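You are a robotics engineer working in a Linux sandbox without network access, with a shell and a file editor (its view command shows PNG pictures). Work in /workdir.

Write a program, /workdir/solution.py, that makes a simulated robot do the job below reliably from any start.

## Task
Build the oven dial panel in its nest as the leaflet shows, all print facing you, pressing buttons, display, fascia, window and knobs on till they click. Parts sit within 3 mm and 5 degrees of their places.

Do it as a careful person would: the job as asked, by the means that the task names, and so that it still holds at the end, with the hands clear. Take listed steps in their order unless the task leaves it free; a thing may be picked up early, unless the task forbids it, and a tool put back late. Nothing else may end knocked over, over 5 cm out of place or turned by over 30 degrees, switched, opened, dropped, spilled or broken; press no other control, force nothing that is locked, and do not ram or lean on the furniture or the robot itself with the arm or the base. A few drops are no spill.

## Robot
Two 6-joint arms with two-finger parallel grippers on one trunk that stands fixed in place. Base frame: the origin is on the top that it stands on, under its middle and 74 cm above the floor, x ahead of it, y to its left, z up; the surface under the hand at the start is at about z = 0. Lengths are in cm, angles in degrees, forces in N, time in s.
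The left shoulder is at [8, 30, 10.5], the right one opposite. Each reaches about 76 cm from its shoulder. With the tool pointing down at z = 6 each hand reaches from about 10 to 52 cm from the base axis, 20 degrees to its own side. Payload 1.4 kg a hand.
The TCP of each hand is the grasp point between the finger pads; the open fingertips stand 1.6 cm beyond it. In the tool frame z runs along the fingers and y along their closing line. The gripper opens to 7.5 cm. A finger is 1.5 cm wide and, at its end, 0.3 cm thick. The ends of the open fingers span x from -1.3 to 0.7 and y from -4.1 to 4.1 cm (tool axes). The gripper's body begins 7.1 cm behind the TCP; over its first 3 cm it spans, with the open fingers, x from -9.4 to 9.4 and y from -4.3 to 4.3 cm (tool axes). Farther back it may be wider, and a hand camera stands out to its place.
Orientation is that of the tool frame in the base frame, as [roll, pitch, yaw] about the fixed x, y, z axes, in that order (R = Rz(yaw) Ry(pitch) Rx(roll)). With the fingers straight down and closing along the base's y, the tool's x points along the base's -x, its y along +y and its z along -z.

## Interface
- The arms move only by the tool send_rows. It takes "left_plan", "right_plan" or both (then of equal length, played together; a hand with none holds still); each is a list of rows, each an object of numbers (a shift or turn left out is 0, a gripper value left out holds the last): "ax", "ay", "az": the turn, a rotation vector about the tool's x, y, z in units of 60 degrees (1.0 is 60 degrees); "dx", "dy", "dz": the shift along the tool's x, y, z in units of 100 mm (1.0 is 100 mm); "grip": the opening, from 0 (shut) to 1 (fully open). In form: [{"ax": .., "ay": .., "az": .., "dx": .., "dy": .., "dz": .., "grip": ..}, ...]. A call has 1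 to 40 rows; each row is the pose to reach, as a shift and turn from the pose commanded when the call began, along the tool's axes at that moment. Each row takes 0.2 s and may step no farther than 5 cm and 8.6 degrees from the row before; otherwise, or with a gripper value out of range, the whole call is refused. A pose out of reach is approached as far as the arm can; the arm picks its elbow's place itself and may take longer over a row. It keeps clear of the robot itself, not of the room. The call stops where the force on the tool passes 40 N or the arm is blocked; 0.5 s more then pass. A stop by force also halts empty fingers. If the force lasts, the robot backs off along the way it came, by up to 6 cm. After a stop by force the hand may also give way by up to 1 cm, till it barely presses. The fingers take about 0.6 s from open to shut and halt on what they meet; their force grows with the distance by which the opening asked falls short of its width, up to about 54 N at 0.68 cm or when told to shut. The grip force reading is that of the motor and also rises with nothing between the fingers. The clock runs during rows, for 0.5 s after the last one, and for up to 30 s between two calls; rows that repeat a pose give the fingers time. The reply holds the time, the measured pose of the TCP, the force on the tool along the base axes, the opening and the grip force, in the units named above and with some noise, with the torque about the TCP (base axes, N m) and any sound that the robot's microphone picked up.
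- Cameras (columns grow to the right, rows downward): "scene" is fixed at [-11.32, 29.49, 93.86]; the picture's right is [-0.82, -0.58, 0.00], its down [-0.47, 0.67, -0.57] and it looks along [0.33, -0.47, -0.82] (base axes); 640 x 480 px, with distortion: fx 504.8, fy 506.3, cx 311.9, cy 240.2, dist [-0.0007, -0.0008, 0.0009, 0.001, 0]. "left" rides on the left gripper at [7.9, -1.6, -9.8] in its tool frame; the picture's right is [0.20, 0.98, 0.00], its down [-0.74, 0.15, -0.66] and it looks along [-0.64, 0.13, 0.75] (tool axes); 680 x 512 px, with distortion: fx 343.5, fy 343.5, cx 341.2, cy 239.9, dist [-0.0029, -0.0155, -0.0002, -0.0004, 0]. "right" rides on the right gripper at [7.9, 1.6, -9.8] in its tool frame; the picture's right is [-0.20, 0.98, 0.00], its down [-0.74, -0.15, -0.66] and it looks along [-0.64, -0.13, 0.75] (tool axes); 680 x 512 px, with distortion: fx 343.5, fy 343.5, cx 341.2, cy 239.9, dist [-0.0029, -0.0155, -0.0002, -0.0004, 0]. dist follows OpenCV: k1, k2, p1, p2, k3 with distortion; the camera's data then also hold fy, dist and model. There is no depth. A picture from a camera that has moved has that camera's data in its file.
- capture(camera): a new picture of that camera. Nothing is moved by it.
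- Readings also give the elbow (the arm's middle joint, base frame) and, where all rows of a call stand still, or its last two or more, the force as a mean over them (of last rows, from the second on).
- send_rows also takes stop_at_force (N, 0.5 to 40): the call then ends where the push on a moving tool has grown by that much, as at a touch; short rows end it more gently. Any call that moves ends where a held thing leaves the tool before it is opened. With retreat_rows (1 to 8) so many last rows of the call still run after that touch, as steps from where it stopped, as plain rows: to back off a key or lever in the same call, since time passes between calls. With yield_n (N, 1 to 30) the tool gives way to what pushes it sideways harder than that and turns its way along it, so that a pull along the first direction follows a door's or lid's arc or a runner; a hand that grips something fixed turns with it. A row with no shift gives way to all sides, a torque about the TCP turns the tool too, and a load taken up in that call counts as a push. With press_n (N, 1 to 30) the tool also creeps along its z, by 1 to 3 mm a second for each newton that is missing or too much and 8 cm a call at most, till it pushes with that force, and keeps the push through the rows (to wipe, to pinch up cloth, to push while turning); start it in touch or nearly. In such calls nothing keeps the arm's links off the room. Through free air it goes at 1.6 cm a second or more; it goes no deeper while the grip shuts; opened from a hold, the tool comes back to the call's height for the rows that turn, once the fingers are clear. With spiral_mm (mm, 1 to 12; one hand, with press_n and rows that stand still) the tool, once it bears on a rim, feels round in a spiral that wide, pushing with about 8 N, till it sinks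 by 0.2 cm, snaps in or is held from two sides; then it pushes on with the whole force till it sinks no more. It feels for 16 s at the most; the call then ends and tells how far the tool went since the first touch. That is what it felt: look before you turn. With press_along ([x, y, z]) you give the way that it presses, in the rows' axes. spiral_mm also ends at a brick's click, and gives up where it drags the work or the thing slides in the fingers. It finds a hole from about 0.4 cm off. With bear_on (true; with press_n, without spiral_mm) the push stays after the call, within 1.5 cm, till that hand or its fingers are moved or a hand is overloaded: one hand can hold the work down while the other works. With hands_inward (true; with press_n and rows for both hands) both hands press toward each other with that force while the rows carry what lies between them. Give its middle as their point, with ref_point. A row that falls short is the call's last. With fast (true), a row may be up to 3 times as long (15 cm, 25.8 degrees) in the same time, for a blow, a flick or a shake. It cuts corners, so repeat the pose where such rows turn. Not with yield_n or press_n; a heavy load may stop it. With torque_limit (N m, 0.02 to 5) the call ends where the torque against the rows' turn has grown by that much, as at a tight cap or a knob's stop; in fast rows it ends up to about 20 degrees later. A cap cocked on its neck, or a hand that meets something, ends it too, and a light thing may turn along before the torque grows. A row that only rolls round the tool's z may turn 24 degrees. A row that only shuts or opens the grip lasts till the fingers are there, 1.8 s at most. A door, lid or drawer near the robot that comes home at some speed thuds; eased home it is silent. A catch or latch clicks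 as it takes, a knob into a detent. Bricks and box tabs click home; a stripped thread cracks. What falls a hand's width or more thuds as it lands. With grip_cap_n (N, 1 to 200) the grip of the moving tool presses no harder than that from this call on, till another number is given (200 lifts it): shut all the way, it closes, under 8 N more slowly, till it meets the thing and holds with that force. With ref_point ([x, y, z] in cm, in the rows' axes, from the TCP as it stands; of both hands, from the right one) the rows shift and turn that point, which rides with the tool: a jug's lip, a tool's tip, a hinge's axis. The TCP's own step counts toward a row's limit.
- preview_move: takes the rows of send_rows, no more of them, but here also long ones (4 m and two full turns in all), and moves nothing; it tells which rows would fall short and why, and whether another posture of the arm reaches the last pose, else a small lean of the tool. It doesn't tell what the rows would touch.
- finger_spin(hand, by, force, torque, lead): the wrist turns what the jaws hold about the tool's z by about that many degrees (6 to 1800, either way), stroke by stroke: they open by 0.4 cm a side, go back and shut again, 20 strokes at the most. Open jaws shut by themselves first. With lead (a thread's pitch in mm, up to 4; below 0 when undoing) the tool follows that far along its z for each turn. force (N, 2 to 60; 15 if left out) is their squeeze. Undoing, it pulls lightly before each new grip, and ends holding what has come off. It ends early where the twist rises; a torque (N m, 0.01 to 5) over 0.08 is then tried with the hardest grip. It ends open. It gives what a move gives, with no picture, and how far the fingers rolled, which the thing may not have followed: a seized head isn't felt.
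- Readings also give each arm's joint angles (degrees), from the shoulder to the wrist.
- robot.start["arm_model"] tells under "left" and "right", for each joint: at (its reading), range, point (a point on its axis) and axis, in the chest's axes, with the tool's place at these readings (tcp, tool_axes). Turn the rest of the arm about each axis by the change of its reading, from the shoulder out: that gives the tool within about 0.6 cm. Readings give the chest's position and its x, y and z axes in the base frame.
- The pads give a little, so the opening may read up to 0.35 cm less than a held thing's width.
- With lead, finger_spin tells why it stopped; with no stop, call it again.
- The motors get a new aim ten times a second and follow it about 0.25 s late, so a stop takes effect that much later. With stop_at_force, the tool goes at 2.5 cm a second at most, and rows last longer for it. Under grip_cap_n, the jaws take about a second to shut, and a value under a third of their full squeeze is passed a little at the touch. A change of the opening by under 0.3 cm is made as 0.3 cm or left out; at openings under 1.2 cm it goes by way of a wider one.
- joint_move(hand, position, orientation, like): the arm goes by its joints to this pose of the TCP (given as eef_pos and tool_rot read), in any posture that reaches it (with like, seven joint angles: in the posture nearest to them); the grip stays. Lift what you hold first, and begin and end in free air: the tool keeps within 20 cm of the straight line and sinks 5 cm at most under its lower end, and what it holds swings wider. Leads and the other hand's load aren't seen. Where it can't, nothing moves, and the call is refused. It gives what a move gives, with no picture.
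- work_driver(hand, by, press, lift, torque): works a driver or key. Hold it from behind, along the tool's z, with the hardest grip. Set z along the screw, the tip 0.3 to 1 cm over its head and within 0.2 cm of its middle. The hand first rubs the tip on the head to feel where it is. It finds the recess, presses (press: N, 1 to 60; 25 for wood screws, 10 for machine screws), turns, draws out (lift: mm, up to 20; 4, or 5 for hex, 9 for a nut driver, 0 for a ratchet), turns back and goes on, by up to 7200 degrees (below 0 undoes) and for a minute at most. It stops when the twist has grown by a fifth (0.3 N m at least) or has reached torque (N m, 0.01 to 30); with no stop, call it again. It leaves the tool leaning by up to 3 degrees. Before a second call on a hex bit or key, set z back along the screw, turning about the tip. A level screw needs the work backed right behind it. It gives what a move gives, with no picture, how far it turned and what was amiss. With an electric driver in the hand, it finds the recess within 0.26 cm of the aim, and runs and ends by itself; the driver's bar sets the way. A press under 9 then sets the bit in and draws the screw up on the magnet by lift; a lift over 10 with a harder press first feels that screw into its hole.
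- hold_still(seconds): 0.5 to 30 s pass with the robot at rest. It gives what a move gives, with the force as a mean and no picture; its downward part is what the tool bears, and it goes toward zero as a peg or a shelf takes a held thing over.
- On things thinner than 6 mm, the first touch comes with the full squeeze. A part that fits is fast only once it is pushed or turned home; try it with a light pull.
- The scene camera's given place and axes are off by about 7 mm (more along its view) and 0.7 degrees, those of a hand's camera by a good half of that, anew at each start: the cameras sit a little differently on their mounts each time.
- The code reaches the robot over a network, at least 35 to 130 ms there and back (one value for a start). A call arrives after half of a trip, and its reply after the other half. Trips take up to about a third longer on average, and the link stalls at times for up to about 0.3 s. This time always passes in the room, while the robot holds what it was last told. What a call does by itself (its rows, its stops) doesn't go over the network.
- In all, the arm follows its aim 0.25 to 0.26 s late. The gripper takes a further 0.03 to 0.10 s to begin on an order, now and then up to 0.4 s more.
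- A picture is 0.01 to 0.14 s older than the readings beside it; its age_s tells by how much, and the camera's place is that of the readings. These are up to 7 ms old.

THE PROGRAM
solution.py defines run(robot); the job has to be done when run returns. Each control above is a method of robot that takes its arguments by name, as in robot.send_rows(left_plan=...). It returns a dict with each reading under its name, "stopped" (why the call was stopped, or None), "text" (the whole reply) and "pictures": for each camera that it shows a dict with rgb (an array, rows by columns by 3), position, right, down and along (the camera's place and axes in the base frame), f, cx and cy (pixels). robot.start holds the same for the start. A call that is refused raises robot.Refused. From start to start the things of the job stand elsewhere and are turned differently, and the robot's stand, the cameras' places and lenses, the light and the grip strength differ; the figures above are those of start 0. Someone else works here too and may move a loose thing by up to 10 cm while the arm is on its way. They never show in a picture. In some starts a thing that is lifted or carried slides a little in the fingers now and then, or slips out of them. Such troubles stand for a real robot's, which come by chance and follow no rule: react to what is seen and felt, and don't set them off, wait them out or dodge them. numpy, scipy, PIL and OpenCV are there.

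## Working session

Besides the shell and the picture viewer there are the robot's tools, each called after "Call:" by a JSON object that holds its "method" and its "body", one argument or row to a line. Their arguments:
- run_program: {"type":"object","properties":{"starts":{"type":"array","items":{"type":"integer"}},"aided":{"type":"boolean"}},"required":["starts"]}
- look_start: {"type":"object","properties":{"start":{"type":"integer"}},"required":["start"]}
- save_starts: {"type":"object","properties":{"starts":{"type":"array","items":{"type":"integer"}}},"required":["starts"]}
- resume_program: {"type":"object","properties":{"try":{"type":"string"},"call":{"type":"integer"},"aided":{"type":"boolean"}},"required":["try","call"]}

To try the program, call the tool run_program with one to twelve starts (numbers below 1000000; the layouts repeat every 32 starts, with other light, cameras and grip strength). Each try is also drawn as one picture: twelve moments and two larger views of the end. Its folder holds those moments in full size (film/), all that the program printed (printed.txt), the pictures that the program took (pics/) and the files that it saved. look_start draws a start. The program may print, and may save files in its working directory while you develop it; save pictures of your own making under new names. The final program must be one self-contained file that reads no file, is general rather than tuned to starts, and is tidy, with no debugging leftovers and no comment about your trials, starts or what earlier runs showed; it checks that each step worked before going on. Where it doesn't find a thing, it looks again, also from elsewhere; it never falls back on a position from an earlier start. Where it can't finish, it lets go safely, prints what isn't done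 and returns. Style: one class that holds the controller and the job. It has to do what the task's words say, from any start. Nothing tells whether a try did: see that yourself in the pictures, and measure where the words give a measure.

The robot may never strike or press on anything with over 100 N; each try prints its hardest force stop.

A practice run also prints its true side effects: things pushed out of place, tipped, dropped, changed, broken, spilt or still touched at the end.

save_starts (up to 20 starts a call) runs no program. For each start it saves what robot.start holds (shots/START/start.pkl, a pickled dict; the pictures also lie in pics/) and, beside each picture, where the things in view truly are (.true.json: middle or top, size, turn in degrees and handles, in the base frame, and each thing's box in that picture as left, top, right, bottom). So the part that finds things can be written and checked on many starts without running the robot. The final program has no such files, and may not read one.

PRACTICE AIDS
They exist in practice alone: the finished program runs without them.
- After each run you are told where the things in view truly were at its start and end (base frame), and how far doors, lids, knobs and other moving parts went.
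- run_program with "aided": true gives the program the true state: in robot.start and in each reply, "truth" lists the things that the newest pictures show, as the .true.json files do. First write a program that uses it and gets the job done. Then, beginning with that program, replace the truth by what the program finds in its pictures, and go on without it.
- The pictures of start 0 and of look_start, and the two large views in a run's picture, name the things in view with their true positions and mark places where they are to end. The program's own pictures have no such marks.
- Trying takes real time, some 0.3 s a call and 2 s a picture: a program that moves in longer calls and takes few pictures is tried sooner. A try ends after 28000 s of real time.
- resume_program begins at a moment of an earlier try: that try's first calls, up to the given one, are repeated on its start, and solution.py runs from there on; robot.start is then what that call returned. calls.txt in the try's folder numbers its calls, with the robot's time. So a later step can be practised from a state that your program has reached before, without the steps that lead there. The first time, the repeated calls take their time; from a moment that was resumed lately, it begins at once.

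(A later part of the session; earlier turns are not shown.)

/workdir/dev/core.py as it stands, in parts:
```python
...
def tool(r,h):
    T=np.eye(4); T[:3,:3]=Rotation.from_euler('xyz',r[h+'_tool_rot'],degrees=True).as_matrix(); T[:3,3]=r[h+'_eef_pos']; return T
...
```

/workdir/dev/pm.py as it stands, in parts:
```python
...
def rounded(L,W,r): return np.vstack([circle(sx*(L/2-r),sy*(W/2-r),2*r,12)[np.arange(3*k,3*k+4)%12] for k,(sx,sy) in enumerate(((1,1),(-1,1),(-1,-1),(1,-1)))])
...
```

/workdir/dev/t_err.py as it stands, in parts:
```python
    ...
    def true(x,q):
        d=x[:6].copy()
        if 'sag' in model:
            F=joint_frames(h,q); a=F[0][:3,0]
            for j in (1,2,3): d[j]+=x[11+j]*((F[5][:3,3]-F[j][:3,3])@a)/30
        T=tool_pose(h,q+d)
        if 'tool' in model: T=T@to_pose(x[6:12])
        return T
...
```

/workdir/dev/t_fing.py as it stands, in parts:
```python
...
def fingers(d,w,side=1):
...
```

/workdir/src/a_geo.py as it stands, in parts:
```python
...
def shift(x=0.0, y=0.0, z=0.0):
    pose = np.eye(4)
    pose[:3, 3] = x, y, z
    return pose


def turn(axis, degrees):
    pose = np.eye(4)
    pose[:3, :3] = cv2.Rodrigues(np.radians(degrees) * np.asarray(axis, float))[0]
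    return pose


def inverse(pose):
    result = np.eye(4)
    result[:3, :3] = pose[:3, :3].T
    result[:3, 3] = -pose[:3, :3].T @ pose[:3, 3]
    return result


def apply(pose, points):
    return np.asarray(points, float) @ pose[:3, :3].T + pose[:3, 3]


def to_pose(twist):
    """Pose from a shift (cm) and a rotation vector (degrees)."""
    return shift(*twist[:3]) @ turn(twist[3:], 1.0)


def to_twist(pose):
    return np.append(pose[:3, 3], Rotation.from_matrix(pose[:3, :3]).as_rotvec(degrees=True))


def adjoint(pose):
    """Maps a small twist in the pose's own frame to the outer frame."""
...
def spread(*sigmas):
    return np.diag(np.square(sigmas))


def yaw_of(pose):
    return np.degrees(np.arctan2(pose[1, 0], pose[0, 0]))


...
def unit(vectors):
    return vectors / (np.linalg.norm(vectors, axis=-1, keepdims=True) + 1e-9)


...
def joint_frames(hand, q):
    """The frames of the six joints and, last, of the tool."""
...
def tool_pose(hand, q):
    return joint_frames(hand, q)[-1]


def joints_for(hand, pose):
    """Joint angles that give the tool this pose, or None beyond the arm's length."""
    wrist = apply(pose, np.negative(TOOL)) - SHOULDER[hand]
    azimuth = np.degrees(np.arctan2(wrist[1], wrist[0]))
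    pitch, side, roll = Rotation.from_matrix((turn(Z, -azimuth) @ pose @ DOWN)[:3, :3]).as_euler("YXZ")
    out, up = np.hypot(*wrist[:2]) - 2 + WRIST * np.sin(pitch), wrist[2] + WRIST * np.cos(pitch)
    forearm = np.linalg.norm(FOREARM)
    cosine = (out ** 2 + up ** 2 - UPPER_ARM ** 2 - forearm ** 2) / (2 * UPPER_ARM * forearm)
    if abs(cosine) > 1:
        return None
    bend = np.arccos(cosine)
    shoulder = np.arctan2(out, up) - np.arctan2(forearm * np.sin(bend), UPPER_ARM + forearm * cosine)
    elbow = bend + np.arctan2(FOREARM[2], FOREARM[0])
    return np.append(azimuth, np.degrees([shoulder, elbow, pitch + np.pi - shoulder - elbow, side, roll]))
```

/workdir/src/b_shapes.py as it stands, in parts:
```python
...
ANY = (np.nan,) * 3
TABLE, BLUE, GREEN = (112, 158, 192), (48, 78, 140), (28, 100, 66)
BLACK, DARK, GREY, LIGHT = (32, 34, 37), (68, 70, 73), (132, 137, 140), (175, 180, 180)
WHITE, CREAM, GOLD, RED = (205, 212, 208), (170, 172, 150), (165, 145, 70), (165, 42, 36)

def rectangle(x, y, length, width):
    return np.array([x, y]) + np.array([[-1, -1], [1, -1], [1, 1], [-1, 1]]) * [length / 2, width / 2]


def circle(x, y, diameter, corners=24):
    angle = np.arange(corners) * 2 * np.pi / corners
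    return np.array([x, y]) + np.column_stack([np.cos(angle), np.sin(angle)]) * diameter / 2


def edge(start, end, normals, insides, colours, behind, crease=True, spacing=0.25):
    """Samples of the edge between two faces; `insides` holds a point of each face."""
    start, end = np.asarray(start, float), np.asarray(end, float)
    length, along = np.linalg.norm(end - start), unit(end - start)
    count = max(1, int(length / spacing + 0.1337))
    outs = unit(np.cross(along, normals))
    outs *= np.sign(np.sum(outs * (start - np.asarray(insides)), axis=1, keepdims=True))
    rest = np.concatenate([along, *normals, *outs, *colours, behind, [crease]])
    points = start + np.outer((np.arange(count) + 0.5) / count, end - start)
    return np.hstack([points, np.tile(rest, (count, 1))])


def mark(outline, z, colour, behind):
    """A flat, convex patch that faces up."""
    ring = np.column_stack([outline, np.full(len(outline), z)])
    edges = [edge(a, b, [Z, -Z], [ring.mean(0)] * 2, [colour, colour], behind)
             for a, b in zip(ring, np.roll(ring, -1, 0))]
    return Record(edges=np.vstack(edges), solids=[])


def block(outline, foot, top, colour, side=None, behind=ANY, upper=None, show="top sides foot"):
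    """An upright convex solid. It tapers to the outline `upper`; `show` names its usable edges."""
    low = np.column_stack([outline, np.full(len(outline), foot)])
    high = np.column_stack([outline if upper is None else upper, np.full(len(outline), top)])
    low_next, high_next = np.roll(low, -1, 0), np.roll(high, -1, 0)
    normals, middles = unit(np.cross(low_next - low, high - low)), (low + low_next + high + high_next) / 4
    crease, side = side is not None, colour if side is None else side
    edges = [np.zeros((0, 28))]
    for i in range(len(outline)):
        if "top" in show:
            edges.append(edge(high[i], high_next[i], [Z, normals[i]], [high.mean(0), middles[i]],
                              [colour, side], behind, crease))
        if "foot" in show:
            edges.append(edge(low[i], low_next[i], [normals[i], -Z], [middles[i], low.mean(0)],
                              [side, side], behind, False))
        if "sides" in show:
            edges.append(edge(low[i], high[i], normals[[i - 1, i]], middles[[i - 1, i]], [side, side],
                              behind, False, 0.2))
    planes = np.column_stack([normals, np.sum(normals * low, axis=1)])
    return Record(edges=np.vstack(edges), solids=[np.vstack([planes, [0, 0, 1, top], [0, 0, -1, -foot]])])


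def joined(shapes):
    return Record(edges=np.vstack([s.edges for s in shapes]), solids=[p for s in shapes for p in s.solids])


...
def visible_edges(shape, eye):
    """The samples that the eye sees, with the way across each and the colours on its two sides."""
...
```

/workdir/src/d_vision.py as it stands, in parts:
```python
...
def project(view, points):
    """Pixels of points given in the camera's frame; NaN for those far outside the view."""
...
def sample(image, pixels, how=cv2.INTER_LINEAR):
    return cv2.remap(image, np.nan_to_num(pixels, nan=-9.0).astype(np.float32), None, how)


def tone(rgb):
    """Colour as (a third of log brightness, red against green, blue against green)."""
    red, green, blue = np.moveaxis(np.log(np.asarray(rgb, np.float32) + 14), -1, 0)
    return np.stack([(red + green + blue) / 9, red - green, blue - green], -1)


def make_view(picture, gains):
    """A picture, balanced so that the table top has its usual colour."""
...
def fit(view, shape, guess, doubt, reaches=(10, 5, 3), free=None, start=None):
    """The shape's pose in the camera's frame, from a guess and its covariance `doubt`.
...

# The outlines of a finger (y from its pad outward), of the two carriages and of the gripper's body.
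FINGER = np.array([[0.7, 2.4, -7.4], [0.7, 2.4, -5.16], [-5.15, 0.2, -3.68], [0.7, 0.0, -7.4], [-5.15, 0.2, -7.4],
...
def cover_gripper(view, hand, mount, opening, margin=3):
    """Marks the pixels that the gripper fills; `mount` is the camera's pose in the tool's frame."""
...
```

View /workdir/view/a.png

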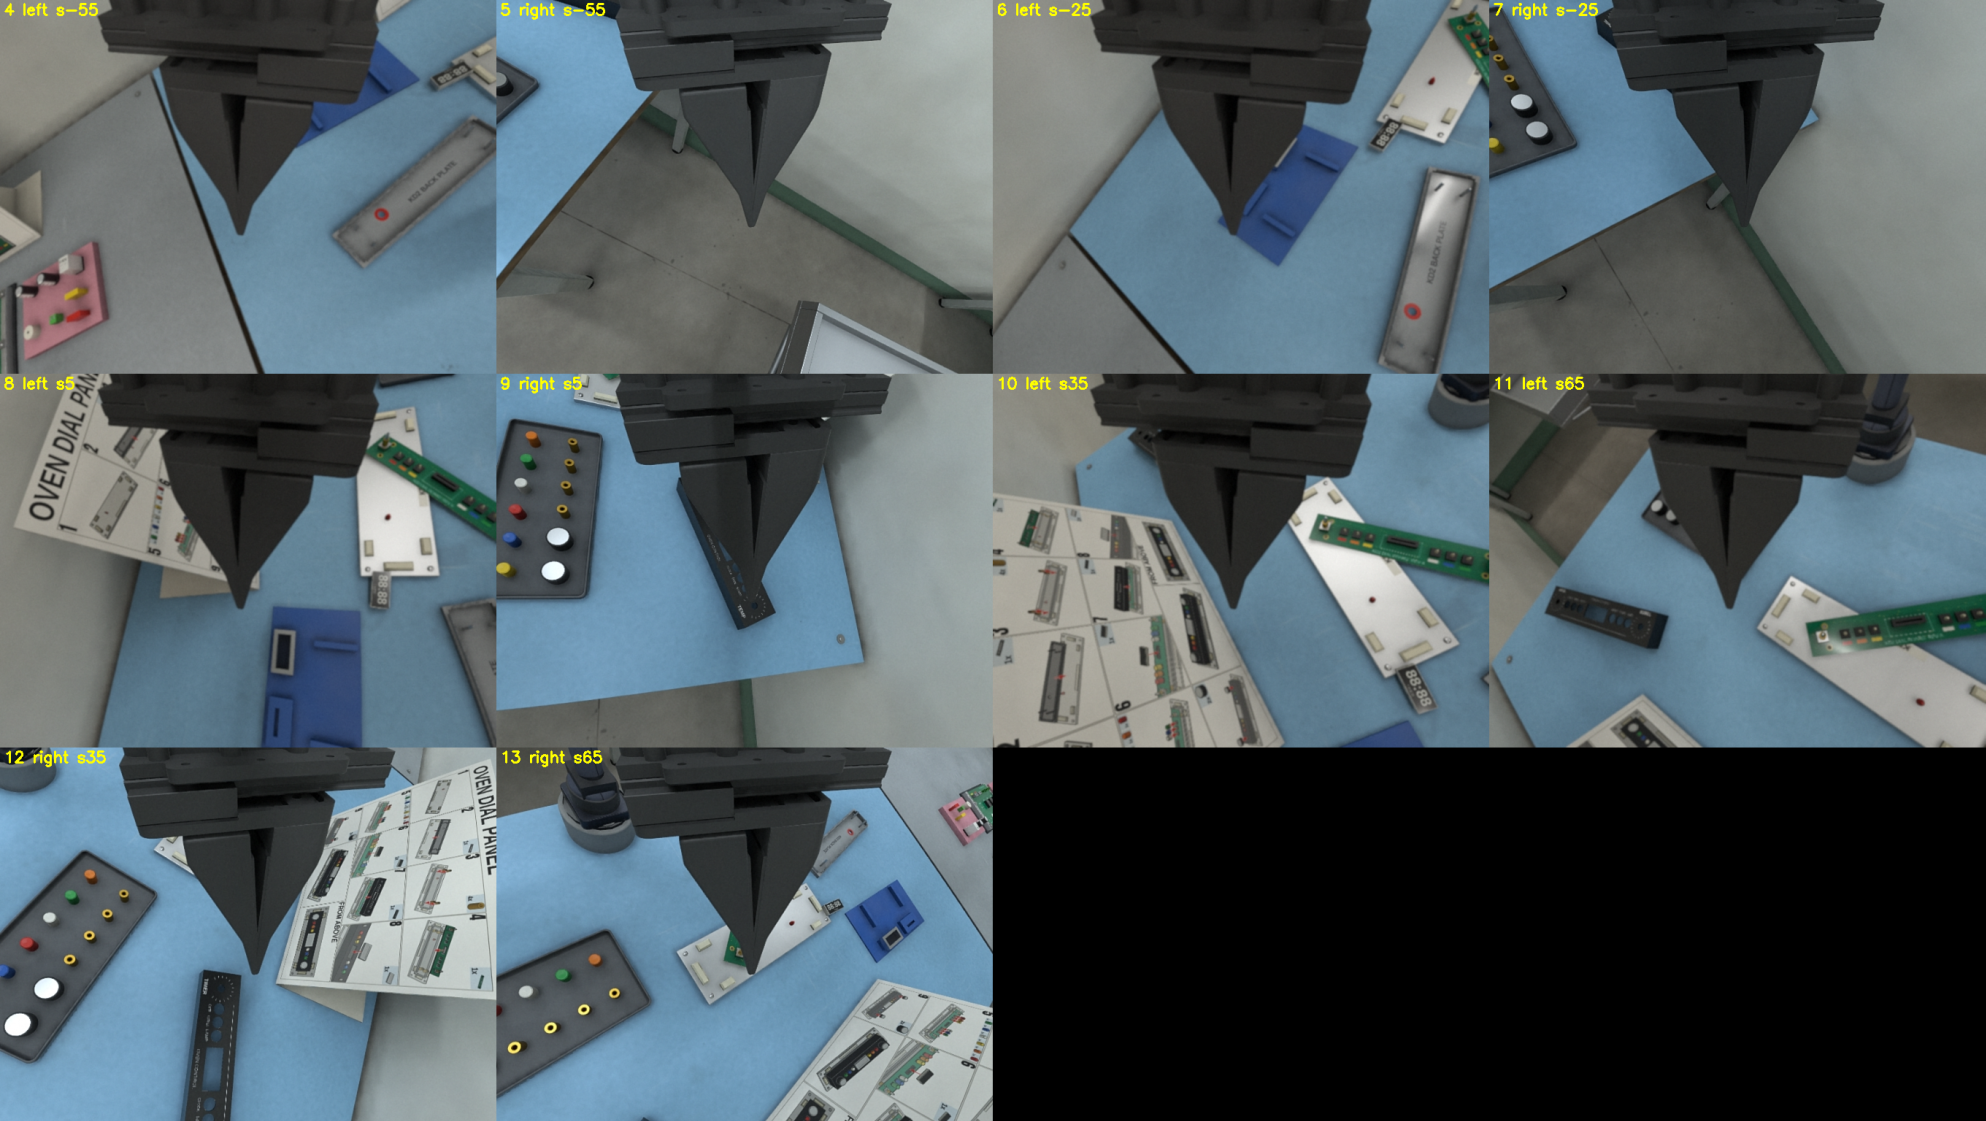

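```bash
cd /workdir && cp -r src src_old && python - <<'E'
s=open('src/b_shapes.py').read()
a=s.index('def block('); b=s.index('def joined(')
s=s[:a]+'''def solid(tiers, colour, side=None, behind=ANY, show="top sides foot"):
    """A convex solid through (outline, height) tiers, from the foot up; `show` names its usable edges."""
    rings = np.array([np.column_stack([outline, np.full(len(outline), z)]) for outline, z in tiers])
    onward, count = np.roll(rings, -1, 1), rings.shape[1]
    walls = unit(np.cross(onward[:-1] - rings[:-1], rings[1:] - rings[:-1]))
    normals = np.concatenate([np.tile(-Z, (1, count, 1)), walls, np.tile(Z, (1, count, 1))])
    middles = np.concatenate([np.tile(rings[0].mean(0), (1, count, 1)),
                              (rings[:-1] + onward[:-1] + rings[1:] + onward[1:]) / 4,
                              np.tile(rings[-1].mean(0), (1, count, 1))])
    crease, side = side is not None, colour if side is None else side
    edges = [np.zeros((0, 28))]
    for k, i in product(range(len(rings)), range(count)):
        top = k == len(rings) - 1
        if ("top" if k else "foot") in show:
            edges.append(edge(rings[k, i], onward[k, i], normals[[k + 1, k], i], middles[[k + 1, k], i],
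                              [colour if top else side, side], behind, crease and top))
        if k and "sides" in show:
            edges.append(edge(rings[k - 1, i], rings[k, i], normals[k, [i - 1, i]], middles[k, [i - 1, i]],
                              [side, side], behind, False, 0.2))
    planes = np.dstack([normals, np.sum(normals * middles, axis=2)]).reshape(-1, 4)
    return Record(edges=np.vstack(edges), solids=[planes[count - 1:1 - count]])


def block(outline, foot, top, *looks, **more):
    return solid([(outline, foot), (outline, top)], *looks, **more)


def hollow(shape):
    """The same edges, hiding nothing."""
    return Record(edges=shape.edges, solids=[])


'''+s[b:]
s=s.replace('''def edge(start''','''def rounded(length, width, radius):
    return np.vstack([circle(x, y, 2 * radius, 12)[np.arange(3 * k + 6, 3 * k + 10) % 12]
                      for k, (x, y) in enumerate(rectangle(0, 0, length - 2 * radius, width - 2 * radius))])


def edge(start''')
open('src/b_shapes.py','w').write(s)
E
cat > src/c_parts.py <<'E'


# ---------------------------------------------------------------- the things of the job
# In its own frame a thing's x runs along its length and its print reads from -y.

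BUTTON_COLOURS = {"red": RED, "orange": (195, 115, 35), "yellow": (200, 180, 45), "white": WHITE,
                  "blue": (45, 85, 165), "green": (45, 140, 70)}
SWITCHES = (-7.7, -5.9, -4.1, 4.1, 5.9, 7.7)
POSTS = tuple(product((-10.0, 10.0), (1.4, -1.4)))
SHAFTS = (-10.6, 10.6)
KEY = (-6.0, 0.8)


def nest_shape():
    guides = [(x, 0, 1.2, 3.6) for x in (-13.6, 13.6)]
    guides += [(x, y, 2.4, 1.2) for x, y in product((-10.75, 10.75), (-3.53, 3.53))]
    return joined([block(rectangle(0, 0, 29.6, 9.4), -0.4, 0, LIGHT, None, TABLE),
                   mark(rectangle(0, -4.06, 9, 1.26), 0, ANY, ANY),
                   block(circle(*KEY, 0.78, 12), 0, 0.5, RED, None, LIGHT, "sides foot"),
                   *(mark(circle(x, y, 0.85, 12), 0.1, ANY, ANY) for x, y in rectangle(0, 0, 27.8, 7.56)),
                   *(solid([(rectangle(x, y, a, b), 0), (rectangle(x, y, a, b), 0.35),
                            (rectangle(x, y, a - 0.5, b - 0.5), 0.6)], ANY, ANY) for x, y, a, b in guides)])


def plate_shape(behind=TABLE):
    wall = rectangle(0, 0, 26, 5.8)
    return joined([hollow(solid([(wall, 0), (wall, 0.7), (rectangle(0, 0, 25.4, 5.2), 1.1)], GREY, None, behind)),
                   block(rectangle(0, 0, 26, 5.8), 0, 0.25, GREY, show=""),
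                   mark(circle(*KEY, 1.81), 0.3, RED, GREY), mark(circle(*KEY, 0.96, 12), 0.3, GREY, RED),
                   *(block(circle(x, y, 0.4, 8), 0.3, 2.3, DARK, None, GREY, "sides foot") for x, y in POSTS)])


def board_shape():
    pieces = [block(rectangle(0, 0, 24.8, 4.6), -0.16, 0, GREEN),
              block(rectangle(0, 0.4, 3.8, 0.9), 0, 0.58, BLACK, None, GREEN)]
    for x, y in POSTS:
        pieces += [mark(circle(x, y, 0.85, 12), 0, GOLD, GREEN), mark(circle(x, y, 0.45, 8), 0, BLACK, GOLD)]
    for x in SHAFTS:
        pieces += [block(rectangle(x, 0, 1.35, 1.4), 0, 0.8, LIGHT, None, GREEN, "top"),
                   block(circle(x, 0, 0.9, 12), 0.8, 1.8, ANY, show="sides"),
                   block(circle(x, 0, 0.6, 12), 1.8, 2.6, ANY, show="sides")]
    for x, colour in zip(SWITCHES, BUTTON_COLOURS.values()):
        pieces += [mark(rectangle(x, -1.15, 1.22, 0.47), 0, colour, GREEN),
                   block(rectangle(x, 0, 1.2, 1.2), 0, 0.4, BLACK, None, GREEN)]
    return joined(pieces)


def fascia_shape():
    return joined([block(rectangle(0, 0, 26, 5.8), -3.3, 0, BLACK), mark(rectangle(0, 0, 5.2, 2.4), 0, ANY, ANY),
                   mark(rectangle(0, 2.09, 16.9, 0.12), 0, WHITE, BLACK),
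                   *(mark(circle(x, 0, 1.09, 12), 0, ANY, ANY) for x in SHAFTS),
                   *(mark(circle(x, 0, 1.55, 20), 0, ANY, ANY) for x in SWITCHES)])


def display_shape():
    return joined([block(rectangle(0, 0, 5.0, 2.2), -0.89, 0, WHITE, show="sides foot"),
                   mark(rectangle(0, 0, 4.84, 2.05), 0, BLACK, WHITE),
                   mark(rectangle(0, 0.2, 3.85, 1.25), 0, WHITE, BLACK),
                   *(mark(circle(x, y, 0.33, 6), 0, BLACK, WHITE)
                     for x, y in product((-1.56, -0.695, 0.695, 1.56), (0.44, -0.03)))])


def window_shape():
    return joined([block(rectangle(0, 0, 5.8, 3.0), -0.55, 0, LIGHT, DARK, show="top"),
                   mark(rectangle(0, 0, 4.67, 1.87), 0, BLACK, LIGHT)])


def button_shape(colour):
    return block(circle(0, 0, 1.4, 16), -1.8, -0.05, colour)


def spacer_shape():
    return joined([block(circle(0, 0, 1.2, 16), -1.8, 0, GOLD, (90, 65, 15)),
                   mark(circle(0, 0, 0.5, 8), -0.05, BLACK, GOLD)])


def knob_shape():
    return joined([block(circle(0, 0, 2.8), -1.8, -0.05, BLACK), mark(circle(0, 0, 2.42), 0, LIGHT, BLACK)])


def tray_shape():
    return joined([hollow(solid([(rounded(26.8, 12.27, 0.77), -0.4), (rounded(27, 12.5, 0.77), 0.7)],
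                                DARK, None, TABLE, "top foot"))])


def rest_shape():
    return block(rectangle(0, 0, 22, 12.4), -0.3, 0, BLUE, None, TABLE)


def kind(shape, length, width, low, high, colours, **more):
    """`low` and `high` bound the thing along its z; `colours` are those that fill its outline."""
    facts = dict(shape=shape, length=length, width=width, low=low, high=high, colours=colours,
                 round=length == width, keyed=False, loose=True, leans=0.0)
    return Record(**{**facts, **more})


KINDS = {
    "nest": kind(nest_shape(), 29.6, 9.4, -0.4, 0.8, [LIGHT, WHITE], keyed=True, loose=False),
    "tray": kind(tray_shape(), 27.0, 12.5, -0.4, 0.7, [DARK]),
    "rest": kind(rest_shape(), 22.0, 12.4, -0.3, 1.1, [BLUE]),
    "plate": kind(plate_shape(), 26.0, 5.8, 0.0, 2.8, [GREY], keyed=True),
    "board": kind(board_shape(), 24.8, 4.6, -0.16, 3.1, [GREEN], keyed=True, leans=6.0),
    "fascia": kind(fascia_shape(), 26.0, 5.8, -3.3, 0.0, [BLACK], keyed=True),
    "display": kind(display_shape(), 5.0, 2.2, -1.4, 0.0, [BLACK, DARK, GREY], keyed=True, leans=18.0),
    "window": kind(window_shape(), 5.8, 3.0, -0.9, 0.0, [BLACK, GREY, LIGHT]),
    "spacer": kind(spacer_shape(), 1.2, 1.2, -1.8, 0.0, [GOLD, (90, 65, 15)]),
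    "knob": kind(knob_shape(), 2.8, 2.8, -1.8, 0.0, [LIGHT, WHITE]),
    **{name: kind(button_shape(colour), 1.4, 1.4, -1.8, 0.0, [colour]) for name, colour in BUTTON_COLOURS.items()},
}
E
cat > dev/t_a.py <<'E'
from core import *
for k,v in KINDS.items(): print(k,v.shape.edges.shape,len(v.shape.solids))
L=pickle.load(open('../runs/010_start7/log.pkl','rb'))
print(L[8][3].keys()); print({k:v for k,v in L[8][2].items() if k!='rgb'}); print(L[8][3]['text']); print([ (t['name'],t['centre'],t['yaw'],t['tilt']) for t in L[8][4]] if isinstance(L[8][4],list) else L[8][4])
E
cd dev && python t_a.py
```

```text
nest (1346, 28) 8
tray (600, 28) 0
rest (552, 28) 1
plate (1162, 28) 5
board (1216, 28) 14
fascia (910, 28) 1
display (214, 28) 1
window (120, 28) 1
spacer (184, 28) 1
knob (264, 28) 1
red (160, 28) 1
orange (160, 28) 1
yellow (160, 28) 1
white (160, 28) 1
blue (160, 28) 1
green (160, 28) 1
dict_keys(['stopped', 'text', 'clock', 'left_eef_pos', 'left_tool_rot', 'left_wrist_force', 'left_mean force', 'left_moment', 'left_gripper_width', 'left_grip_force', 'left_joint angles', 'left_elbow', 'right_eef_pos', 'right_tool_rot', 'right_wrist_force', 'right_mean force', 'right_moment', 'right_gripper_width', 'right_grip_force', 'right_joint angles', 'right_elbow', "left joints allow a turn about the tool's z of", "right joints allow a turn about the tool's z of", 'chest position', 'chest axes'])
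{'position': array([36.61, 41.26, 38.38]), 'right': array([0.94, 0.1 , 0.33]), 'down': array([-0.  , -0.95,  0.3 ]), 'along': array([ 0.35, -0.28, -0.89]), 'f': 343.5, 'cx': 341.2, 'cy': 239.9, 'fy': 343.5, 'dist': array([-0.  , -0.02, -0.  , -0.  ,  0.  ]), 'model': 'radial', 'age_s': 0.11}
clock: 11.4
left_eef_pos: [41.06, 38.03, 26.84]
left_tool_rot: [163.8, -24.7, 91.9]
left_wrist_force: [2.6, -0.3, 2.9]
left_mean force: [2.66, -0.7, 2.33]
left_moment: [-0.01, 0.02, -0.02]
left_gripper_width: 0.0
left_grip_force: 35.9
left_joint angles: [5.2, 8.6, 0.0, 71.6, 85.2, 115.7, -89.8]
left_elbow: [11.9, 29.51, 36.6]
right_eef_pos: [41.06, -38.29, 26.62]
right_tool_rot: [-163.9, -24.7, -91.8]
right_wrist_force: [1.2, -1.2, 1.3]
right_mean force: [1.58, 0.27, 0.78]
right_moment: [0.05, 0.04, 0.04]
right_gripper_width: 0.0
right_grip_force: 38.4
right_joint angles: [4.7, 8.2, 0.0, 72.7, 84.3, 115.5, -90.4]
right_elbow: [11.69, -29.49, 36.59]
left joints allow a turn about the tool's z of: [20.0, -30.0]
right joints allow a turn about the tool's z of: [40.0, -20.0]
chest position: [-0.0, 0.0, 10.5]
chest axes: [[1.0, 0.0, 0.0], [0.0, 1.0, 0.0], [0.0, 0.0, 1.0]]
[('grey back plate', [18.2, 45.6, 1.4], -77.0, 0), ('dial board', [21.8, 15.7, 2.3], 133.0, 4), ('brass spacer', [25.0, -10.4, 1.3], -90.0, 0), ('brass spacer', [25.0, -14.2, 1.3], -90.0, 0), ('brass spacer', [24.9, -18.0, 1.3], -90.0, 0), ('brass spacer', [24.9, -21.8, 1.3], -90.0, 0), ('red button', [19.7, -22.4, 1.3], -90.0, 0), ('orange button', [19.8, -10.4, 1.3], -90.0, 0), ('yellow button', [19.7, -30.4, 1.3], -90.0, 0), ('white button', [19.7, -18.4, 1.3], -90.0, 0), ('blue button', [19.7, -26.4, 1.3], -90.0, 0), ('green button', [19.8, -14.4, 1.3], -90.0, 0), ('silver-topped knob', [24.9, -25.9, 1.3], -90.0, 0),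 ('silver-topped knob', [24.9, -30.6, 1.3], -90.0, 0), ('digit display', [30.9, 31.6, 0.8], 85.0, 4), ('black fascia', [47.7, -26.0, 1.7], -69.0, 0)]
```

```bash
cd /workdir && python - <<'E'
s=open('src/c_parts.py').read()
s=s.replace("0.6)], ANY, ANY) for","0.6)], ANY) for")
s=s.replace('''    return joined([hollow(solid([(rounded(26.8, 12.27, 0.77), -0.4), (rounded(27, 12.5, 0.77), 0.7)],
                                DARK, None, TABLE, "top foot"))])''','''    tiers = [(rounded(26.8, 12.27, 0.77), -0.4), (rounded(27, 12.5, 0.77), 0.7)]
    return hollow(solid(tiers, DARK, None, TABLE, "top foot"))''')
open('src/c_parts.py','w').write(s)
E
cd dev && cat > t_a.py <<'E'
from core import *
import json
E=[];Zs=[]
for s in range(32):
    st=pickle.load(open(f'../shots/{s}/start.pkl','rb'))
    for h in ('left','right'):
        a=st[h+'_joint angles']; q=joints_for(h,tool(st,h)); E.append(np.r_[q[:4],st['chest position']]-np.r_[a[0],a[1],a[3],a[4],0,0,0])
    T=json.load(open(f'../shots/{s}/pics/000_scene.true.json'))['things']
    Zs.append([t['foot_top_z'][0] for t in T if 'plate' in t['name'] or 'fascia' in t['name']])
    print(s,[(t['name'][-5:],t['centre'],t['yaw'],t['tilt']) for t in T if 'board' in t['name'] or 'display' in t['name']]) if s<0 else None
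E=np.array(E); print(E.min(0),E.max(0)); print(Zs)
print({k:(v if k!='pictures' and k!='arm_model' and k!='text' else '..') for k,v in st.items() if not k.startswith(('left','right'))})
E
python t_a.py
```

```text
[-1.14 -0.1  -0.16 -0.11 -0.02 -0.02 10.48] [ 0.06  0.12  0.12  0.11  0.02  0.03 10.52]
[[0.0, 0.0], [0.0, 0.0], [0.0, 0.0], [0.0, 0.0], [0.0, 0.0], [0.0, 0.0], [0.0, 0.0], [0.0, 0.0], [0.0, 0.0], [0.0, 0.0], [0.0, 0.0], [0.0, 0.0], [0.0, 0.0], [0.0, 0.0], [0.0, 0.0], [0.0, 0.0], [0.0, 0.0], [0.0, 0.0], [0.0, 0.0], [0.0, 0.0], [0.0, 0.0], [0.0, 0.0], [0.0, 0.0], [0.0, 0.0], [0.0, 0.0], [0.0, 0.0], [0.0, 0.0], [0.0, 0.0], [0.0, 0.0], [0.0, 0.0], [0.0, 0.0], [0.0, 0.0]]
{'stopped': None, 'text': '..', 'clock': 0.0, 'chest position': [0.01, 0.02, 10.5], 'chest axes': [[1.0, 0.0, 0.0], [0.0, 1.0, 0.0], [0.0, 0.0, 1.0]], 'pictures': '..', 'arm_model': '..'}
```

```bash
cd /workdir/dev && cat > t_a.py <<'E'
from core import *
for s in (0,1,2,3,9):
    st=pickle.load(open(f'../shots/{s}/start.pkl','rb'))
    for h in ('left','right'):
        a=st[h+'_joint angles']; q=joints_for(h,tool(st,h)); print(s,h,a,q)
print(st['arm_model']['left'])
E
python t_a.py
```

```text
0 left [0.5, 24.8, 0.0, 75.1, 80.6, 89.6, 0.5] [-0.52 24.92 74.95 80.62 -0.4   0.52]
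0 right [-78.1, 16.0, 0.0, 86.2, 77.4, 90.5, -77.8] [-78.07  16.05  86.15  77.4   -0.5   77.77]
1 left [0.5, 24.7, 0.0, 77.2, 78.5, 89.6, 0.5] [-0.5  24.71 77.19 78.49 -0.4   0.5 ]
1 right [0.4, 25.6, 0.0, 73.6, 81.6, 89.6, 0.6] [ 0.46 25.69 73.47 81.64  0.41 -0.66]
2 left [0.5, 24.8, 0.0, 75.4, 80.4, 89.7, 0.6] [-0.5  24.86 75.24 80.49 -0.31  0.6 ]
2 right [0.5, 25.5, 0.0, 73.7, 81.8, 89.6, 0.6] [ 0.46 25.43 73.75 81.82  0.41 -0.56]
3 left [0.5, 24.8, 0.0, 74.9, 81.7, 89.5, 0.5] [-0.52 24.75 74.94 81.6  -0.51  0.52]
3 right [0.5, 25.1, 0.0, 73.9, 82.7, 89.6, 0.7] [ 0.46 25.09 73.9  82.71  0.42 -0.66]
9 left [0.4, 24.7, 0.0, 75.5, 80.3, 89.7, 0.6] [-0.43 24.78 75.42 80.39 -0.31  0.63]
9 right [0.4, 25.5, 0.0, 73.7, 81.8, 89.6, 0.6] [ 0.46 25.45 73.72 81.73  0.41 -0.56]
{'at': [0.43, 24.75, 0.0, 75.48, 80.35, 89.66, 0.6], 'range': [[-148.0, 173.0], [-88.0, 118.0], [0.0, 0.0], [2.0, 175.0], [-88.0, 88.0], [2.0, 178.0], [-118.0, 118.0]], 'point': [[6.0, 30.0, -4.09], [8.0, 29.98, 0.0], [8.0, 29.98, 0.0], [19.05, 29.9, 23.98], [44.23, 29.71, 25.53], [48.1, 29.68, 18.09], [44.12, 29.69, 14.6]], 'axis': [[0.0, 0.0, -1.0], [0.0075, 1.0, 0.0], [0.0, 0.0, 0.0], [0.0075, 1.0, 0.0], [0.0075, 1.0, 0.0], [0.9999, -0.0075, -0.0101], [0.0101, 0.0059, 0.9999]], 'slides': [False, False, False, False, False, False, False], 'tcp': [39.58, 29.6, 1.55], 'tool_axes': [[-0.9999, -0.0029, 0.0102], [-0.003, 1.0, -0.0059], [-0.0101, -0.0059, -0.9999]]}
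```

```bash
cd /workdir && python - <<'E'
s=open('src/a_geo.py').read()
s=s.replace('''def joints_for(hand, pose):''','''def joint_twists(hand, q):
    """How a degree of each joint moves the tool, as twists in the base frame."""
    frames = joint_frames(hand, q)
    return np.column_stack([adjoint(frame)[:, axis] for frame, axis in zip(frames, (5, 4, 4, 4, 3, 5))])


def joints_for(hand, pose):''')
s=s.replace('''    return np.append(azimuth, np.degrees([shoulder, elbow, pitch + np.pi - shoulder - elbow, side, roll]))
''','''    return np.append(azimuth, np.degrees([shoulder, elbow, pitch + np.pi - shoulder - elbow, side, roll]))


def read_tool(reply, hand):
    pose = shift(*reply[hand + "_eef_pos"])
    pose[:3, :3] = Rotation.from_euler("xyz", reply[hand + "_tool_rot"], degrees=True).as_matrix()
    return pose


def read_camera(picture):
    pose = shift(*picture["position"])
    pose[:3, :3] = Rotation.from_matrix(np.transpose([picture[k] for k in ("right", "down", "along")])).as_matrix()
    return pose
''')
open('src/a_geo.py','w').write(s)

s=open('src/c_parts.py').read()
a=s.index('def kind(')
s=s[:a]+'''def finger_shape(opening):
    """The outline that the open fingers show to the hand's camera, in the tool's frame."""
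    corners = np.array([[0.666, 2.387, -5.158], [0.667, 0.756, -1.253], [0.651, 0.379, 0.939], [0.333, 0.031, 1.606],
                        [-0.737, -0.038, 1.182], [-5.124, 0.239, -3.679], [0.696, 0.01, 1.366], [0.696, 0.13, 1.366]])
    edges = []
    for side, (i, count) in product((1, -1), ((0, 30), (1, 16), (3, 6), (4, 40), (6, 4))):
        start, end, inside = (np.array([*corners[i:i + 2], (-0.5, 0.6, -4)]) + [0, opening / 2, 0]) * [1, side, 1]
        start, end = start + (end - start) * 0.08, end + (start - end) * 0.08
        normal = unit(np.cross(end - start, inside - start))
        edges.append(edge(start, end, [normal, -normal], [inside] * 2, [BLACK] * 2, GREY,
                          spacing=np.linalg.norm(end - start) / count))
    return Record(edges=np.vstack(edges), solids=[])


def kind(shape, length, width, low, high, colours, **more):
    """`low` and `high` bound a thing along its z; `colours` fill its outline.

    A keyed thing has a right way round. It lies `raised` above the table (mean and deviation),
    and `leans` by about that much round its x and y.
    """
    facts = dict(shape=shape, length=length, width=width, low=low, high=high, colours=colours,
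                 round=length == width, keyed=False, raised=(0.0, 0.02), leans=(0.1, 0.05), count=1)
    return Record(**{**facts, **more})


SMALL = dict(raised=(0.3, 0.2), leans=(1.0, 1.0))
KINDS = {
    "nest": kind(nest_shape(), 29.6, 9.4, -0.4, 0.8, [LIGHT, WHITE], keyed=True),
    "tray": kind(tray_shape(), 27.0, 12.5, -0.4, 0.7, [DARK]),
    "rest": kind(rest_shape(), 22.0, 12.4, -0.3, 1.1, [BLUE]),
    "plate": kind(plate_shape(), 26.0, 5.8, 0.0, 2.8, [GREY], keyed=True),
    "fascia": kind(fascia_shape(), 26.0, 5.8, -3.3, 0.0, [BLACK], keyed=True),
    "board": kind(board_shape(), 24.8, 4.6, -0.16, 3.1, [GREEN], keyed=True, raised=(0.9, 0.8), leans=(7.0, 3.0)),
    "display": kind(display_shape(), 5.0, 2.2, -1.4, 0.0, [BLACK, DARK, GREY], keyed=True, raised=(0.0, 0.4),
                    leans=(20.0, 6.0)),
    "window": kind(window_shape(), 5.8, 3.0, -0.9, 0.0, [BLACK, GREY, LIGHT], raised=(0.8, 0.5), leans=(3.0, 2.0)),
    "knob": kind(knob_shape(), 2.8, 2.8, -1.8, 0.0, [LIGHT, WHITE], count=2, **SMALL),
    "spacer": kind(spacer_shape(), 1.2, 1.2, -1.8, 0.0, [GOLD, BRASS], count=4, **SMALL),
    **{name: kind(button_shape(colour), 1.4, 1.4, -1.8, 0.0, [colour], **SMALL)
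       for name, colour in BUTTON_COLOURS.items()},
}
'''
s=s.replace("GOLD, (90, 65, 15))","GOLD, BRASS)")
open('src/c_parts.py','w').write(s)
s=open('src/b_shapes.py').read()
s=s.replace("WHITE, CREAM, GOLD, RED = (205, 212, 208), (170, 172, 150), (165, 145, 70), (165, 42, 36)","WHITE, GOLD, BRASS, RED = (205, 212, 208), (165, 145, 70), (90, 65, 15), (165, 42, 36)")
open('src/b_shapes.py','w').write(s)

s=open('src/d_vision.py').read()
a=s.index('# The outlines of a finger')
s=s[:a]+'''def fit_widely(view, shape, guess, doubt, free=None):
    """As fit, but tried from enough starts to cover the doubt."""
    points = visible_edges(shape, inverse(guess)[:3, 3]).points
    pixels = project(view, apply(guess, points))
    points = points[sample(view.free, pixels[None], cv2.INTER_NEAREST)[0] > 0]
    if len(points) < 4:
        return fit(view, shape, guess, doubt, free=free)
    root, middle = np.linalg.cholesky(doubt), points.mean(0)
    moves = [project(view, apply(guess @ to_pose(0.01 * twist), middle)) - project(view, apply(guess, middle))
             for twist in root.T]
    ways, sizes, _ = np.linalg.svd(np.nan_to_num(moves) / 0.01, full_matrices=False)
    steps = [np.arange(-n, n + 1) * 14 / max(size, 1.0) for size in sizes for n in [min(4, int(size / 6))]]
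    starts = [guess @ to_pose(root @ ways @ step) for step in product(*steps)]
    if len(starts) > 3:
        starts = sorted(starts, key=lambda start: -fit(view, shape, guess, doubt, (10,), free, start).count)[:3]
    reaches = (12, 6, 3) if sizes[0] > 2.5 else (7, 4, 3)
    return max((fit(view, shape, guess, doubt, reaches, free, start) for start in starts), key=lambda f: f.count)


def likeness(tones, colours):
    gaps = (tones[..., None, :] - tone(colours)) / np.float32([0.14, 0.17, 0.17])
    return np.exp(-0.5 * np.sum(gaps ** 2, -1)).max(-1)


def spot(view, camera, kind, free):
    """Level poses where a thing's colours fill its outline and the ground shows around it, with scores."""
    scale, level = np.clip(10 / kind.width, 1.5, 5.0), kind.raised[0] + min(kind.high - kind.low, 3 * kind.width / 4) / 2
    x, y = np.meshgrid(np.arange(max(camera[0, 3] - 55, 0), 72, 1 / scale),
                       np.arange(max(camera[1, 3] - 55, -80), min(camera[1, 3] + 55, 80), 1 / scale))
    pixels = project(view, apply(inverse(camera), np.dstack([x, y, np.full(x.shape, level)])))
    valid, tones = sample(free, pixels, cv2.INTER_NEAREST) > 0, tone(sample(view.rgb, pixels))
    body = likeness(tones, kind.colours)
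    grounds = [TABLE, DARK] if kind.round else [TABLE] if kind.width > 5 else [TABLE, BLUE]
    ground = np.maximum(likeness(tones, grounds), 0.45 * (1 - body))
    body, ground = np.float32(valid * (body - 0.25)), np.float32(valid * (ground - 0.35))
    size = int((np.hypot(kind.length, kind.width) / 2 + 2) * scale)
    u, v = np.meshgrid(*[np.arange(-size, size + 1) / scale] * 2)
    yaws = [0] if kind.round else np.arange(0, 180, 5 if kind.length > 10 else 15)
    scores = []
    for yaw in yaws:
        cos, sin = np.cos(np.radians(yaw)), np.sin(np.radians(yaw))
        out = np.maximum(abs(u * cos + v * sin) - kind.length / 2, abs(v * cos - u * sin) - kind.width / 2)
        out = np.hypot(u, v) - kind.width / 2 if kind.round else out
        inside, around = np.float32(out < 0), np.float32((out > 0.4) & (out < 1.4))
        filled = cv2.filter2D(body, -1, inside / inside.sum(), borderType=cv2.BORDER_CONSTANT)
        clear = cv2.filter2D(ground, -1, around / around.sum(), borderType=cv2.BORDER_CONSTANT)
        scores.append(np.sqrt(np.maximum(filled, 0) * np.maximum(clear, 0)) / 0.7)
    best, which, found = np.max(scores, 0), np.argmax(scores, 0), []
    for _ in range(kind.count + 2):
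        i = np.unravel_index(best.argmax(), best.shape)
        if best[i] < 0.25:
            break
        found.append((best[i], shift(x[i], y[i], kind.raised[0] - kind.low) @ turn(Z, yaws[which[i]])))
        best[np.hypot(x - x[i], y - y[i]) < max(kind.width, 1.5)] = 0
    return found


'''+s[a:]
open('src/d_vision.py','w').write(s)
E
cat > src/e_map.py <<'E'


# ---------------------------------------------------------------- the controller and the job

HANDS = ("left", "right")
OFFSETS = spread(1.2, 2.5, 3.5, 4.0, 1.5, 2.0)
DRIFT = spread(0.25, 0.3, 0.3, 0.5, 0.4, 0.3)
BACKLASH = np.array([0.19, 0.0, 0.0, 0.1, 0.07, 0.0])


class PanelBuilder:
    """Finds the parts, keeps track of them and of the arms' true places, and builds the panel.

    One Kalman filter holds the pose of each thing and, for each arm, the errors of its joint
    readings: a constant offset and a drift that changes with the posture.
    """

    def __init__(self, robot):
        self.robot, self.reply = robot, robot.start
        self.things = [Record(name=name, kind=kind, pose=None, fitted=False)
                       for name, kind in KINDS.items() for _ in range(kind.count)]
        for i, thing in enumerate(self.things):
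            thing.slot = slice(24 + 6 * i, 30 + 6 * i)
        self.nest = self.things[0]
        self.doubt = np.zeros((self.things[-1].slot.stop,) * 2)
        self.arms = [self.make_arm(hand, 12 * i) for i, hand in enumerate(HANDS)]

    def make_arm(self, hand, first):
        aim = read_tool(self.reply, hand)
        q, mount = joints_for(hand, aim), inverse(aim) @ read_camera(self.reply["pictures"][hand])
        arm = Record(hand=hand, aim=aim, joints=q, links=q, seen_at=q, given_mount=mount, mount=mount,
                     errors=np.zeros(12), offsets=slice(first, first + 6), drift=slice(first + 6, first + 12),
                     opening=self.reply[hand + "_gripper_width"], grip=1.0, gains=np.ones(3), held=None)
        usual = np.array([0, 20, 90, 70, 0, 0])
        moves = (adjoint(inverse(tool_pose(hand, usual))) @ joint_twists(hand, usual))[:3]
        self.doubt[arm.offsets, arm.offsets] = np.linalg.inv(np.linalg.inv(OFFSETS) + moves.T @ moves / 0.7 ** 2)
        self.doubt[arm.drift, arm.drift] = DRIFT
        return arm

    # ------------------------------------------------------------ knowing where things are

    @staticmethod
    def error(arm):
        return arm.errors[:6] + arm.errors[6:]

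    def tool(self, arm, links=None):
        """The true pose of the tool."""
        return tool_pose(arm.hand, (arm.links if links is None else links) + self.error(arm))

    def camera(self, shot):
        return self.tool(shot.arm, shot.links) @ shot.arm.mount

    def make_shot(self, arm, picture):
        joints = joints_for(arm.hand, read_camera(picture) @ inverse(arm.given_mount))
        view = make_view(picture, arm.gains)
        arm.gains = view.gains
        cover_gripper(view, arm.hand, arm.mount, arm.opening)
        return Record(arm=arm, view=view, links=np.clip(arm.links, joints - BACKLASH, joints + BACKLASH))

    def find_mount(self, arm, picture):
        """Measures where the camera truly sits, from the outline of the open fingers."""
        guess = inverse(arm.given_mount)
        lever = adjoint(arm.given_mount)
        result = fit_widely(make_view(picture, arm.gains), finger_shape(arm.opening), guess,
                            lever @ spread(0.22, 0.22, 0.42, 0.3, 0.3, 0.3) @ lever.T)
        arm.mount = inverse(result.pose)
        return result.share

    def attend(self, shot):
        """Lets the arm's drift change with the posture of this shot."""
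        arm = shot.arm
        keep = np.exp(-np.linalg.norm(shot.links - arm.seen_at) / 40)
        arm.seen_at = shot.links
        arm.errors[6:] *= keep
        self.doubt[arm.drift] *= keep
        self.doubt[:, arm.drift] *= keep
        self.doubt[arm.drift, arm.drift] += (1 - keep ** 2) * DRIFT

    def relation(self, arm, links, thing):
        """How the filter's errors move a thing relative to the hand, in the thing's frame."""
        slope = np.zeros((6, len(self.doubt)))
        slope[:, thing.slot] = np.eye(6)
        slope[:, arm.offsets] = slope[:, arm.drift] = \
            -adjoint(inverse(thing.pose)) @ joint_twists(arm.hand, links + self.error(arm))
        return slope

    def expect(self, shot, thing):
        slope = self.relation(shot.arm, shot.links, thing)
        doubt = slope @ self.doubt @ slope.T + spread(0.015, 0.015, 0.03, 0.2, 0.1, 0.05)
        return Record(pose=inverse(self.camera(shot)) @ thing.pose, slope=slope, doubt=doubt)

    def learn(self, expected, result):
        """Updates the filter with a fit. The samples of a fit err together, so they count for less."""
        prior, information = np.linalg.inv(expected.doubt), result.information / 4
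        pull = (prior + result.information) @ to_twist(inverse(expected.pose) @ result.pose) / 4
        after = np.linalg.inv(prior + information)
        gain = self.doubt @ expected.slope.T @ prior
        step = gain @ after @ pull
        self.doubt -= gain @ (expected.doubt - after) @ gain.T
        self.doubt = (self.doubt + self.doubt.T) / 2
        for arm in self.arms:
            arm.errors += step[arm.offsets.start:arm.drift.stop]
        for thing in self.things:
            if thing.pose is not None:
                thing.pose = thing.pose @ to_pose(step[thing.slot])

    def put(self, thing, pose, doubt=0.0):
        """Starts a thing's record afresh."""
        thing.pose = pose
        self.doubt[thing.slot] = self.doubt[:, thing.slot] = 0
        self.doubt[thing.slot, thing.slot] = doubt

    def measure(self, shot, thing):
        """Fits a thing where it is expected. True if it is there, False if not, None if it can't be seen."""
        expected = self.expect(shot, thing)
        result = fit_widely(shot.view, thing.kind.shape, expected.pose, expected.doubt)
        thing.result = result
        if result.count < result.share * 25 or not result.count:
            return None
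        if result.share < 0.45:
            return False
        self.learn(expected, result)
        return True

    def candidates(self, shot, kind):
        """What looks like this kind of thing in a shot, with a score."""
        camera, found = self.camera(shot), []
        yaw = 0.1 if kind.round else 4.0 if kind.length > 10 else 10.0
        doubt = spread(max(2.0, kind.length / 8), 2.0, kind.raised[1], *kind.leans, yaw)
        for score, pose in spot(shot.view, camera, kind, shot.view.free):
            for flip, lean in product((0, 180)[:1 + kind.keyed], (0, -20, 20)[:1 + 2 * (kind.leans[0] > 10)]):
                trial = Record(kind=kind, pose=pose @ turn(Z, flip) @ turn(X, lean), slot=slice(24, 30))
                slope = self.relation(shot.arm, shot.links, trial)[:, :24]
                guess, whole = inverse(camera) @ trial.pose, doubt + slope @ self.doubt[:24, :24] @ slope.T
                result = fit(shot.view, kind.shape, guess, whole, (16, 8, 4, 3) if kind.length > 10 else (6, 4, 3))
                found.append(Record(shot=shot, colour=score, result=result, pose=camera @ result.pose, doubt=doubt))
        return found
E
cat > dev/sv.py <<'E'
from core import *
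exec(compile(open('/workdir/src/e_map.py').read(),'e_map','exec'))
NAME={'plate':'grey back plate','board':'dial board','fascia':'black fascia','display':'digit display','spacer':'brass spacer','knob':'silver-topped knob',**{c:c+' button' for c in BUTTON_COLOURS}}
def load(s):
    L=pickle.load(open(f'/workdir/runs/010_start{s}/log.pkl','rb'))
    start=dict(L[0][3]); start['pictures']={'left':L[0][2],'right':L[1][2]}
    b=PanelBuilder(Record(start=start)); shots=[]; truth={}
    for i,(tag,h,p,r,t) in enumerate(L):
        for x in t or []: truth[x['name'],tuple(x['centre'])]=x
        arm=b.arms[h=='right']; arm.opening=r[h+'_gripper_width']; arm.links=joints_for(h,tool(r,h))
        if tag=='start': b.find_mount(arm,p)
        elif tag!='open': shots.append(b.make_shot(arm,p)); shots[-1].i=i
    return b,shots,list(truth.values())
E
cat > dev/t_det.py <<'E'
from sv import *
for s in map(int,sys.argv[1].split(',')):
    b,shots,truth=load(s)
    for name in sys.argv[2].split(','):
        k=KINDS[name]; t0=time.time(); C=[c for sh in shots for c in b.candidates(sh,k)]; C.sort(key=lambda c:-c.colour*c.result.share)
        T=[t for t in truth if t['name']==NAME.get(name)]
        print(s,name,'%.1fs'%(time.time()-t0),[(t['centre'][:2],t['yaw']) for t in T][:1],' | '.join('#%d (%.0f,%.0f,%.0f) c%.2f s%.2f n%d'%(c.shot.i,*c.pose[:2,3],yaw_of(c.pose),c.colour,c.result.share,c.result.count) for c in C[:6]))
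E
cd dev && python t_det.py 7,14 nest,tray,rest,plate,fascia,board,display,window
```

```text
7 nest 2.0s [] #10 (29,14,-90) c0.59 s0.76 n408 | #10 (29,14,91) c0.59 s0.75 n399 | #13 (29,14,-91) c0.56 s0.78 n332 | #13 (29,14,89) c0.56 s0.74 n358 | #11 (29,12,90) c0.61 s0.47 n251 | #11 (29,11,-90) c0.61 s0.42 n230
7 tray 1.0s [] #12 (22,-20,90) c0.58 s0.82 n186 | #9 (23,-20,90) c0.56 s0.84 n176 | #7 (23,-20,89) c0.40 s0.92 n141 | #13 (22,-17,90) c0.49 s0.57 n111 | #9 (35,-52,179) c0.32 s0.70 n104 | #9 (46,-52,-0) c0.31 s0.60 n98
7 rest 0.8s [] #6 (40,46,89) c0.61 s0.89 n144 | #8 (40,42,89) c0.59 s0.54 n122 | #13 (40,45,87) c0.43 s0.59 n163 | #8 (40,55,89) c0.28 s0.60 n70 | #6 (40,59,89) c0.27 s0.18 n39
7 plate 1.9s [([18.2, 45.6], -77.0)] #6 (18,47,-77) c0.73 s0.59 n217 | #6 (18,47,103) c0.73 s0.51 n189 | #4 (18,47,-76) c0.76 s0.47 n176 | #4 (18,47,104) c0.76 s0.40 n148 | #6 (17,53,-76) c0.54 s0.43 n112 | #6 (17,52,104) c0.54 s0.43 n114
7 fascia 1.2s [([47.7, -26.0], -69.0)] #11 (49,-29,-69) c0.58 s0.52 n322 | #11 (48,-25,-69) c0.55 s0.51 n317 | #12 (47,-25,-70) c0.45 s0.60 n310 | #11 (49,-29,112) c0.58 s0.45 n282 | #11 (48,-25,111) c0.55 s0.47 n290 | #9 (48,-26,-70) c0.27 s0.95 n175
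7 board 1.4s [([21.8, 15.7], 133.0)] 
7 display 3.3s [([30.9, 31.6], 85.0)] #10 (31,32,84) c0.72 s0.67 n118 | #10 (31,32,85) c0.72 s0.67 n118 | #10 (31,32,85) c0.72 s0.67 n118 | #6 (31,32,85) c0.69 s0.56 n99 | #13 (31,32,84) c0.74 s0.51 n81 | #8 (31,32,85) c0.71 s0.51 n90
7 window 1.6s [] #13 (44,41,89) c0.77 s0.81 n97 | #8 (44,41,89) c0.73 s0.84 n100 | #12 (27,1,-1) c0.51 s0.51 n38 | #11 (26,2,90) c0.58 s0.45 n54 | #11 (32,2,90) c0.62 s0.40 n47 | #13 (25,2,89) c0.64 s0.38 n45
14 nest 2.0s [] #9 (30,-26,-91) c0.77 s0.87 n476 | #9 (30,-26,89) c0.77 s0.81 n444 | #7 (29,-27,-91) c0.70 s0.80 n444 | #7 (29,-27,89) c0.70 s0.75 n404 | #12 (30,-25,-91) c0.70 s0.71 n371 | #11 (29,-23,-92) c0.58 s0.83 n300
14 tray 0.8s [] #5 (24,-59,91) c0.61 s0.88 n184 | #7 (25,-58,91) c0.58 s0.81 n182 | #7 (25,-70,91) c0.25 s0.55 n72 | #8 (55,43,-0) c0.26 s0.39 n114 | #5 (24,-47,87) c0.37 s0.21 n48 | #7 (26,-46,84) c0.37 s0.15 n43
14 rest 0.8s [] #13 (42,10,85) c0.73 s0.90 n249 | #11 (42,11,84) c0.44 s0.83 n135 | #10 (40,11,85) c0.42 s0.82 n122 | #13 (43,20,85) c0.39 s0.36 n100 | #13 (41,-3,86) c0.29 s0.41 n93 | #10 (41,24,85) c0.26 s0.26 n58
14 plate 1.9s [([16.1, 7.2], 90.0)] #11 (17,10,89) c0.70 s0.66 n225 | #11 (17,10,-91) c0.70 s0.61 n205 | #11 (17,4,89) c0.59 s0.46 n129 | #11 (17,4,-91) c0.59 s0.46 n129 | #11 (17,16,-91) c0.51 s0.51 n116 | #11 (17,16,89) c0.51 s0.46 n117
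14 fascia 1.0s [([16.6, -78.3], -2.0)] #5 (21,-59,-89) c0.27 s0.30 n179 | #5 (20,-59,91) c0.27 s0.21 n124
14 board 1.3s [([31.3, 14.8], 72.0)] 
14 display 3.2s [([11.7, -13.6], 161.0)] #13 (12,-12,160) c0.90 s0.76 n134 | #13 (12,-12,160) c0.90 s0.76 n134 | #13 (12,-12,159) c0.90 s0.67 n119 | #12 (13,-13,160) c0.85 s0.70 n125 | #12 (13,-13,160) c0.85 s0.70 n124 | #12 (13,-13,-20) c0.85 s0.59 n104
14 window 1.6s [] #13 (45,5,86) c0.78 s0.87 n104 | #11 (45,6,84) c0.66 s0.91 n89 | #12 (32,-11,0) c0.62 s0.41 n49 | #12 (13,-13,-20) c0.64 s0.37 n44 | #11 (17,-0,1) c0.72 s0.33 n39 | #7 (26,-40,89) c0.64 s0.36 n43
```

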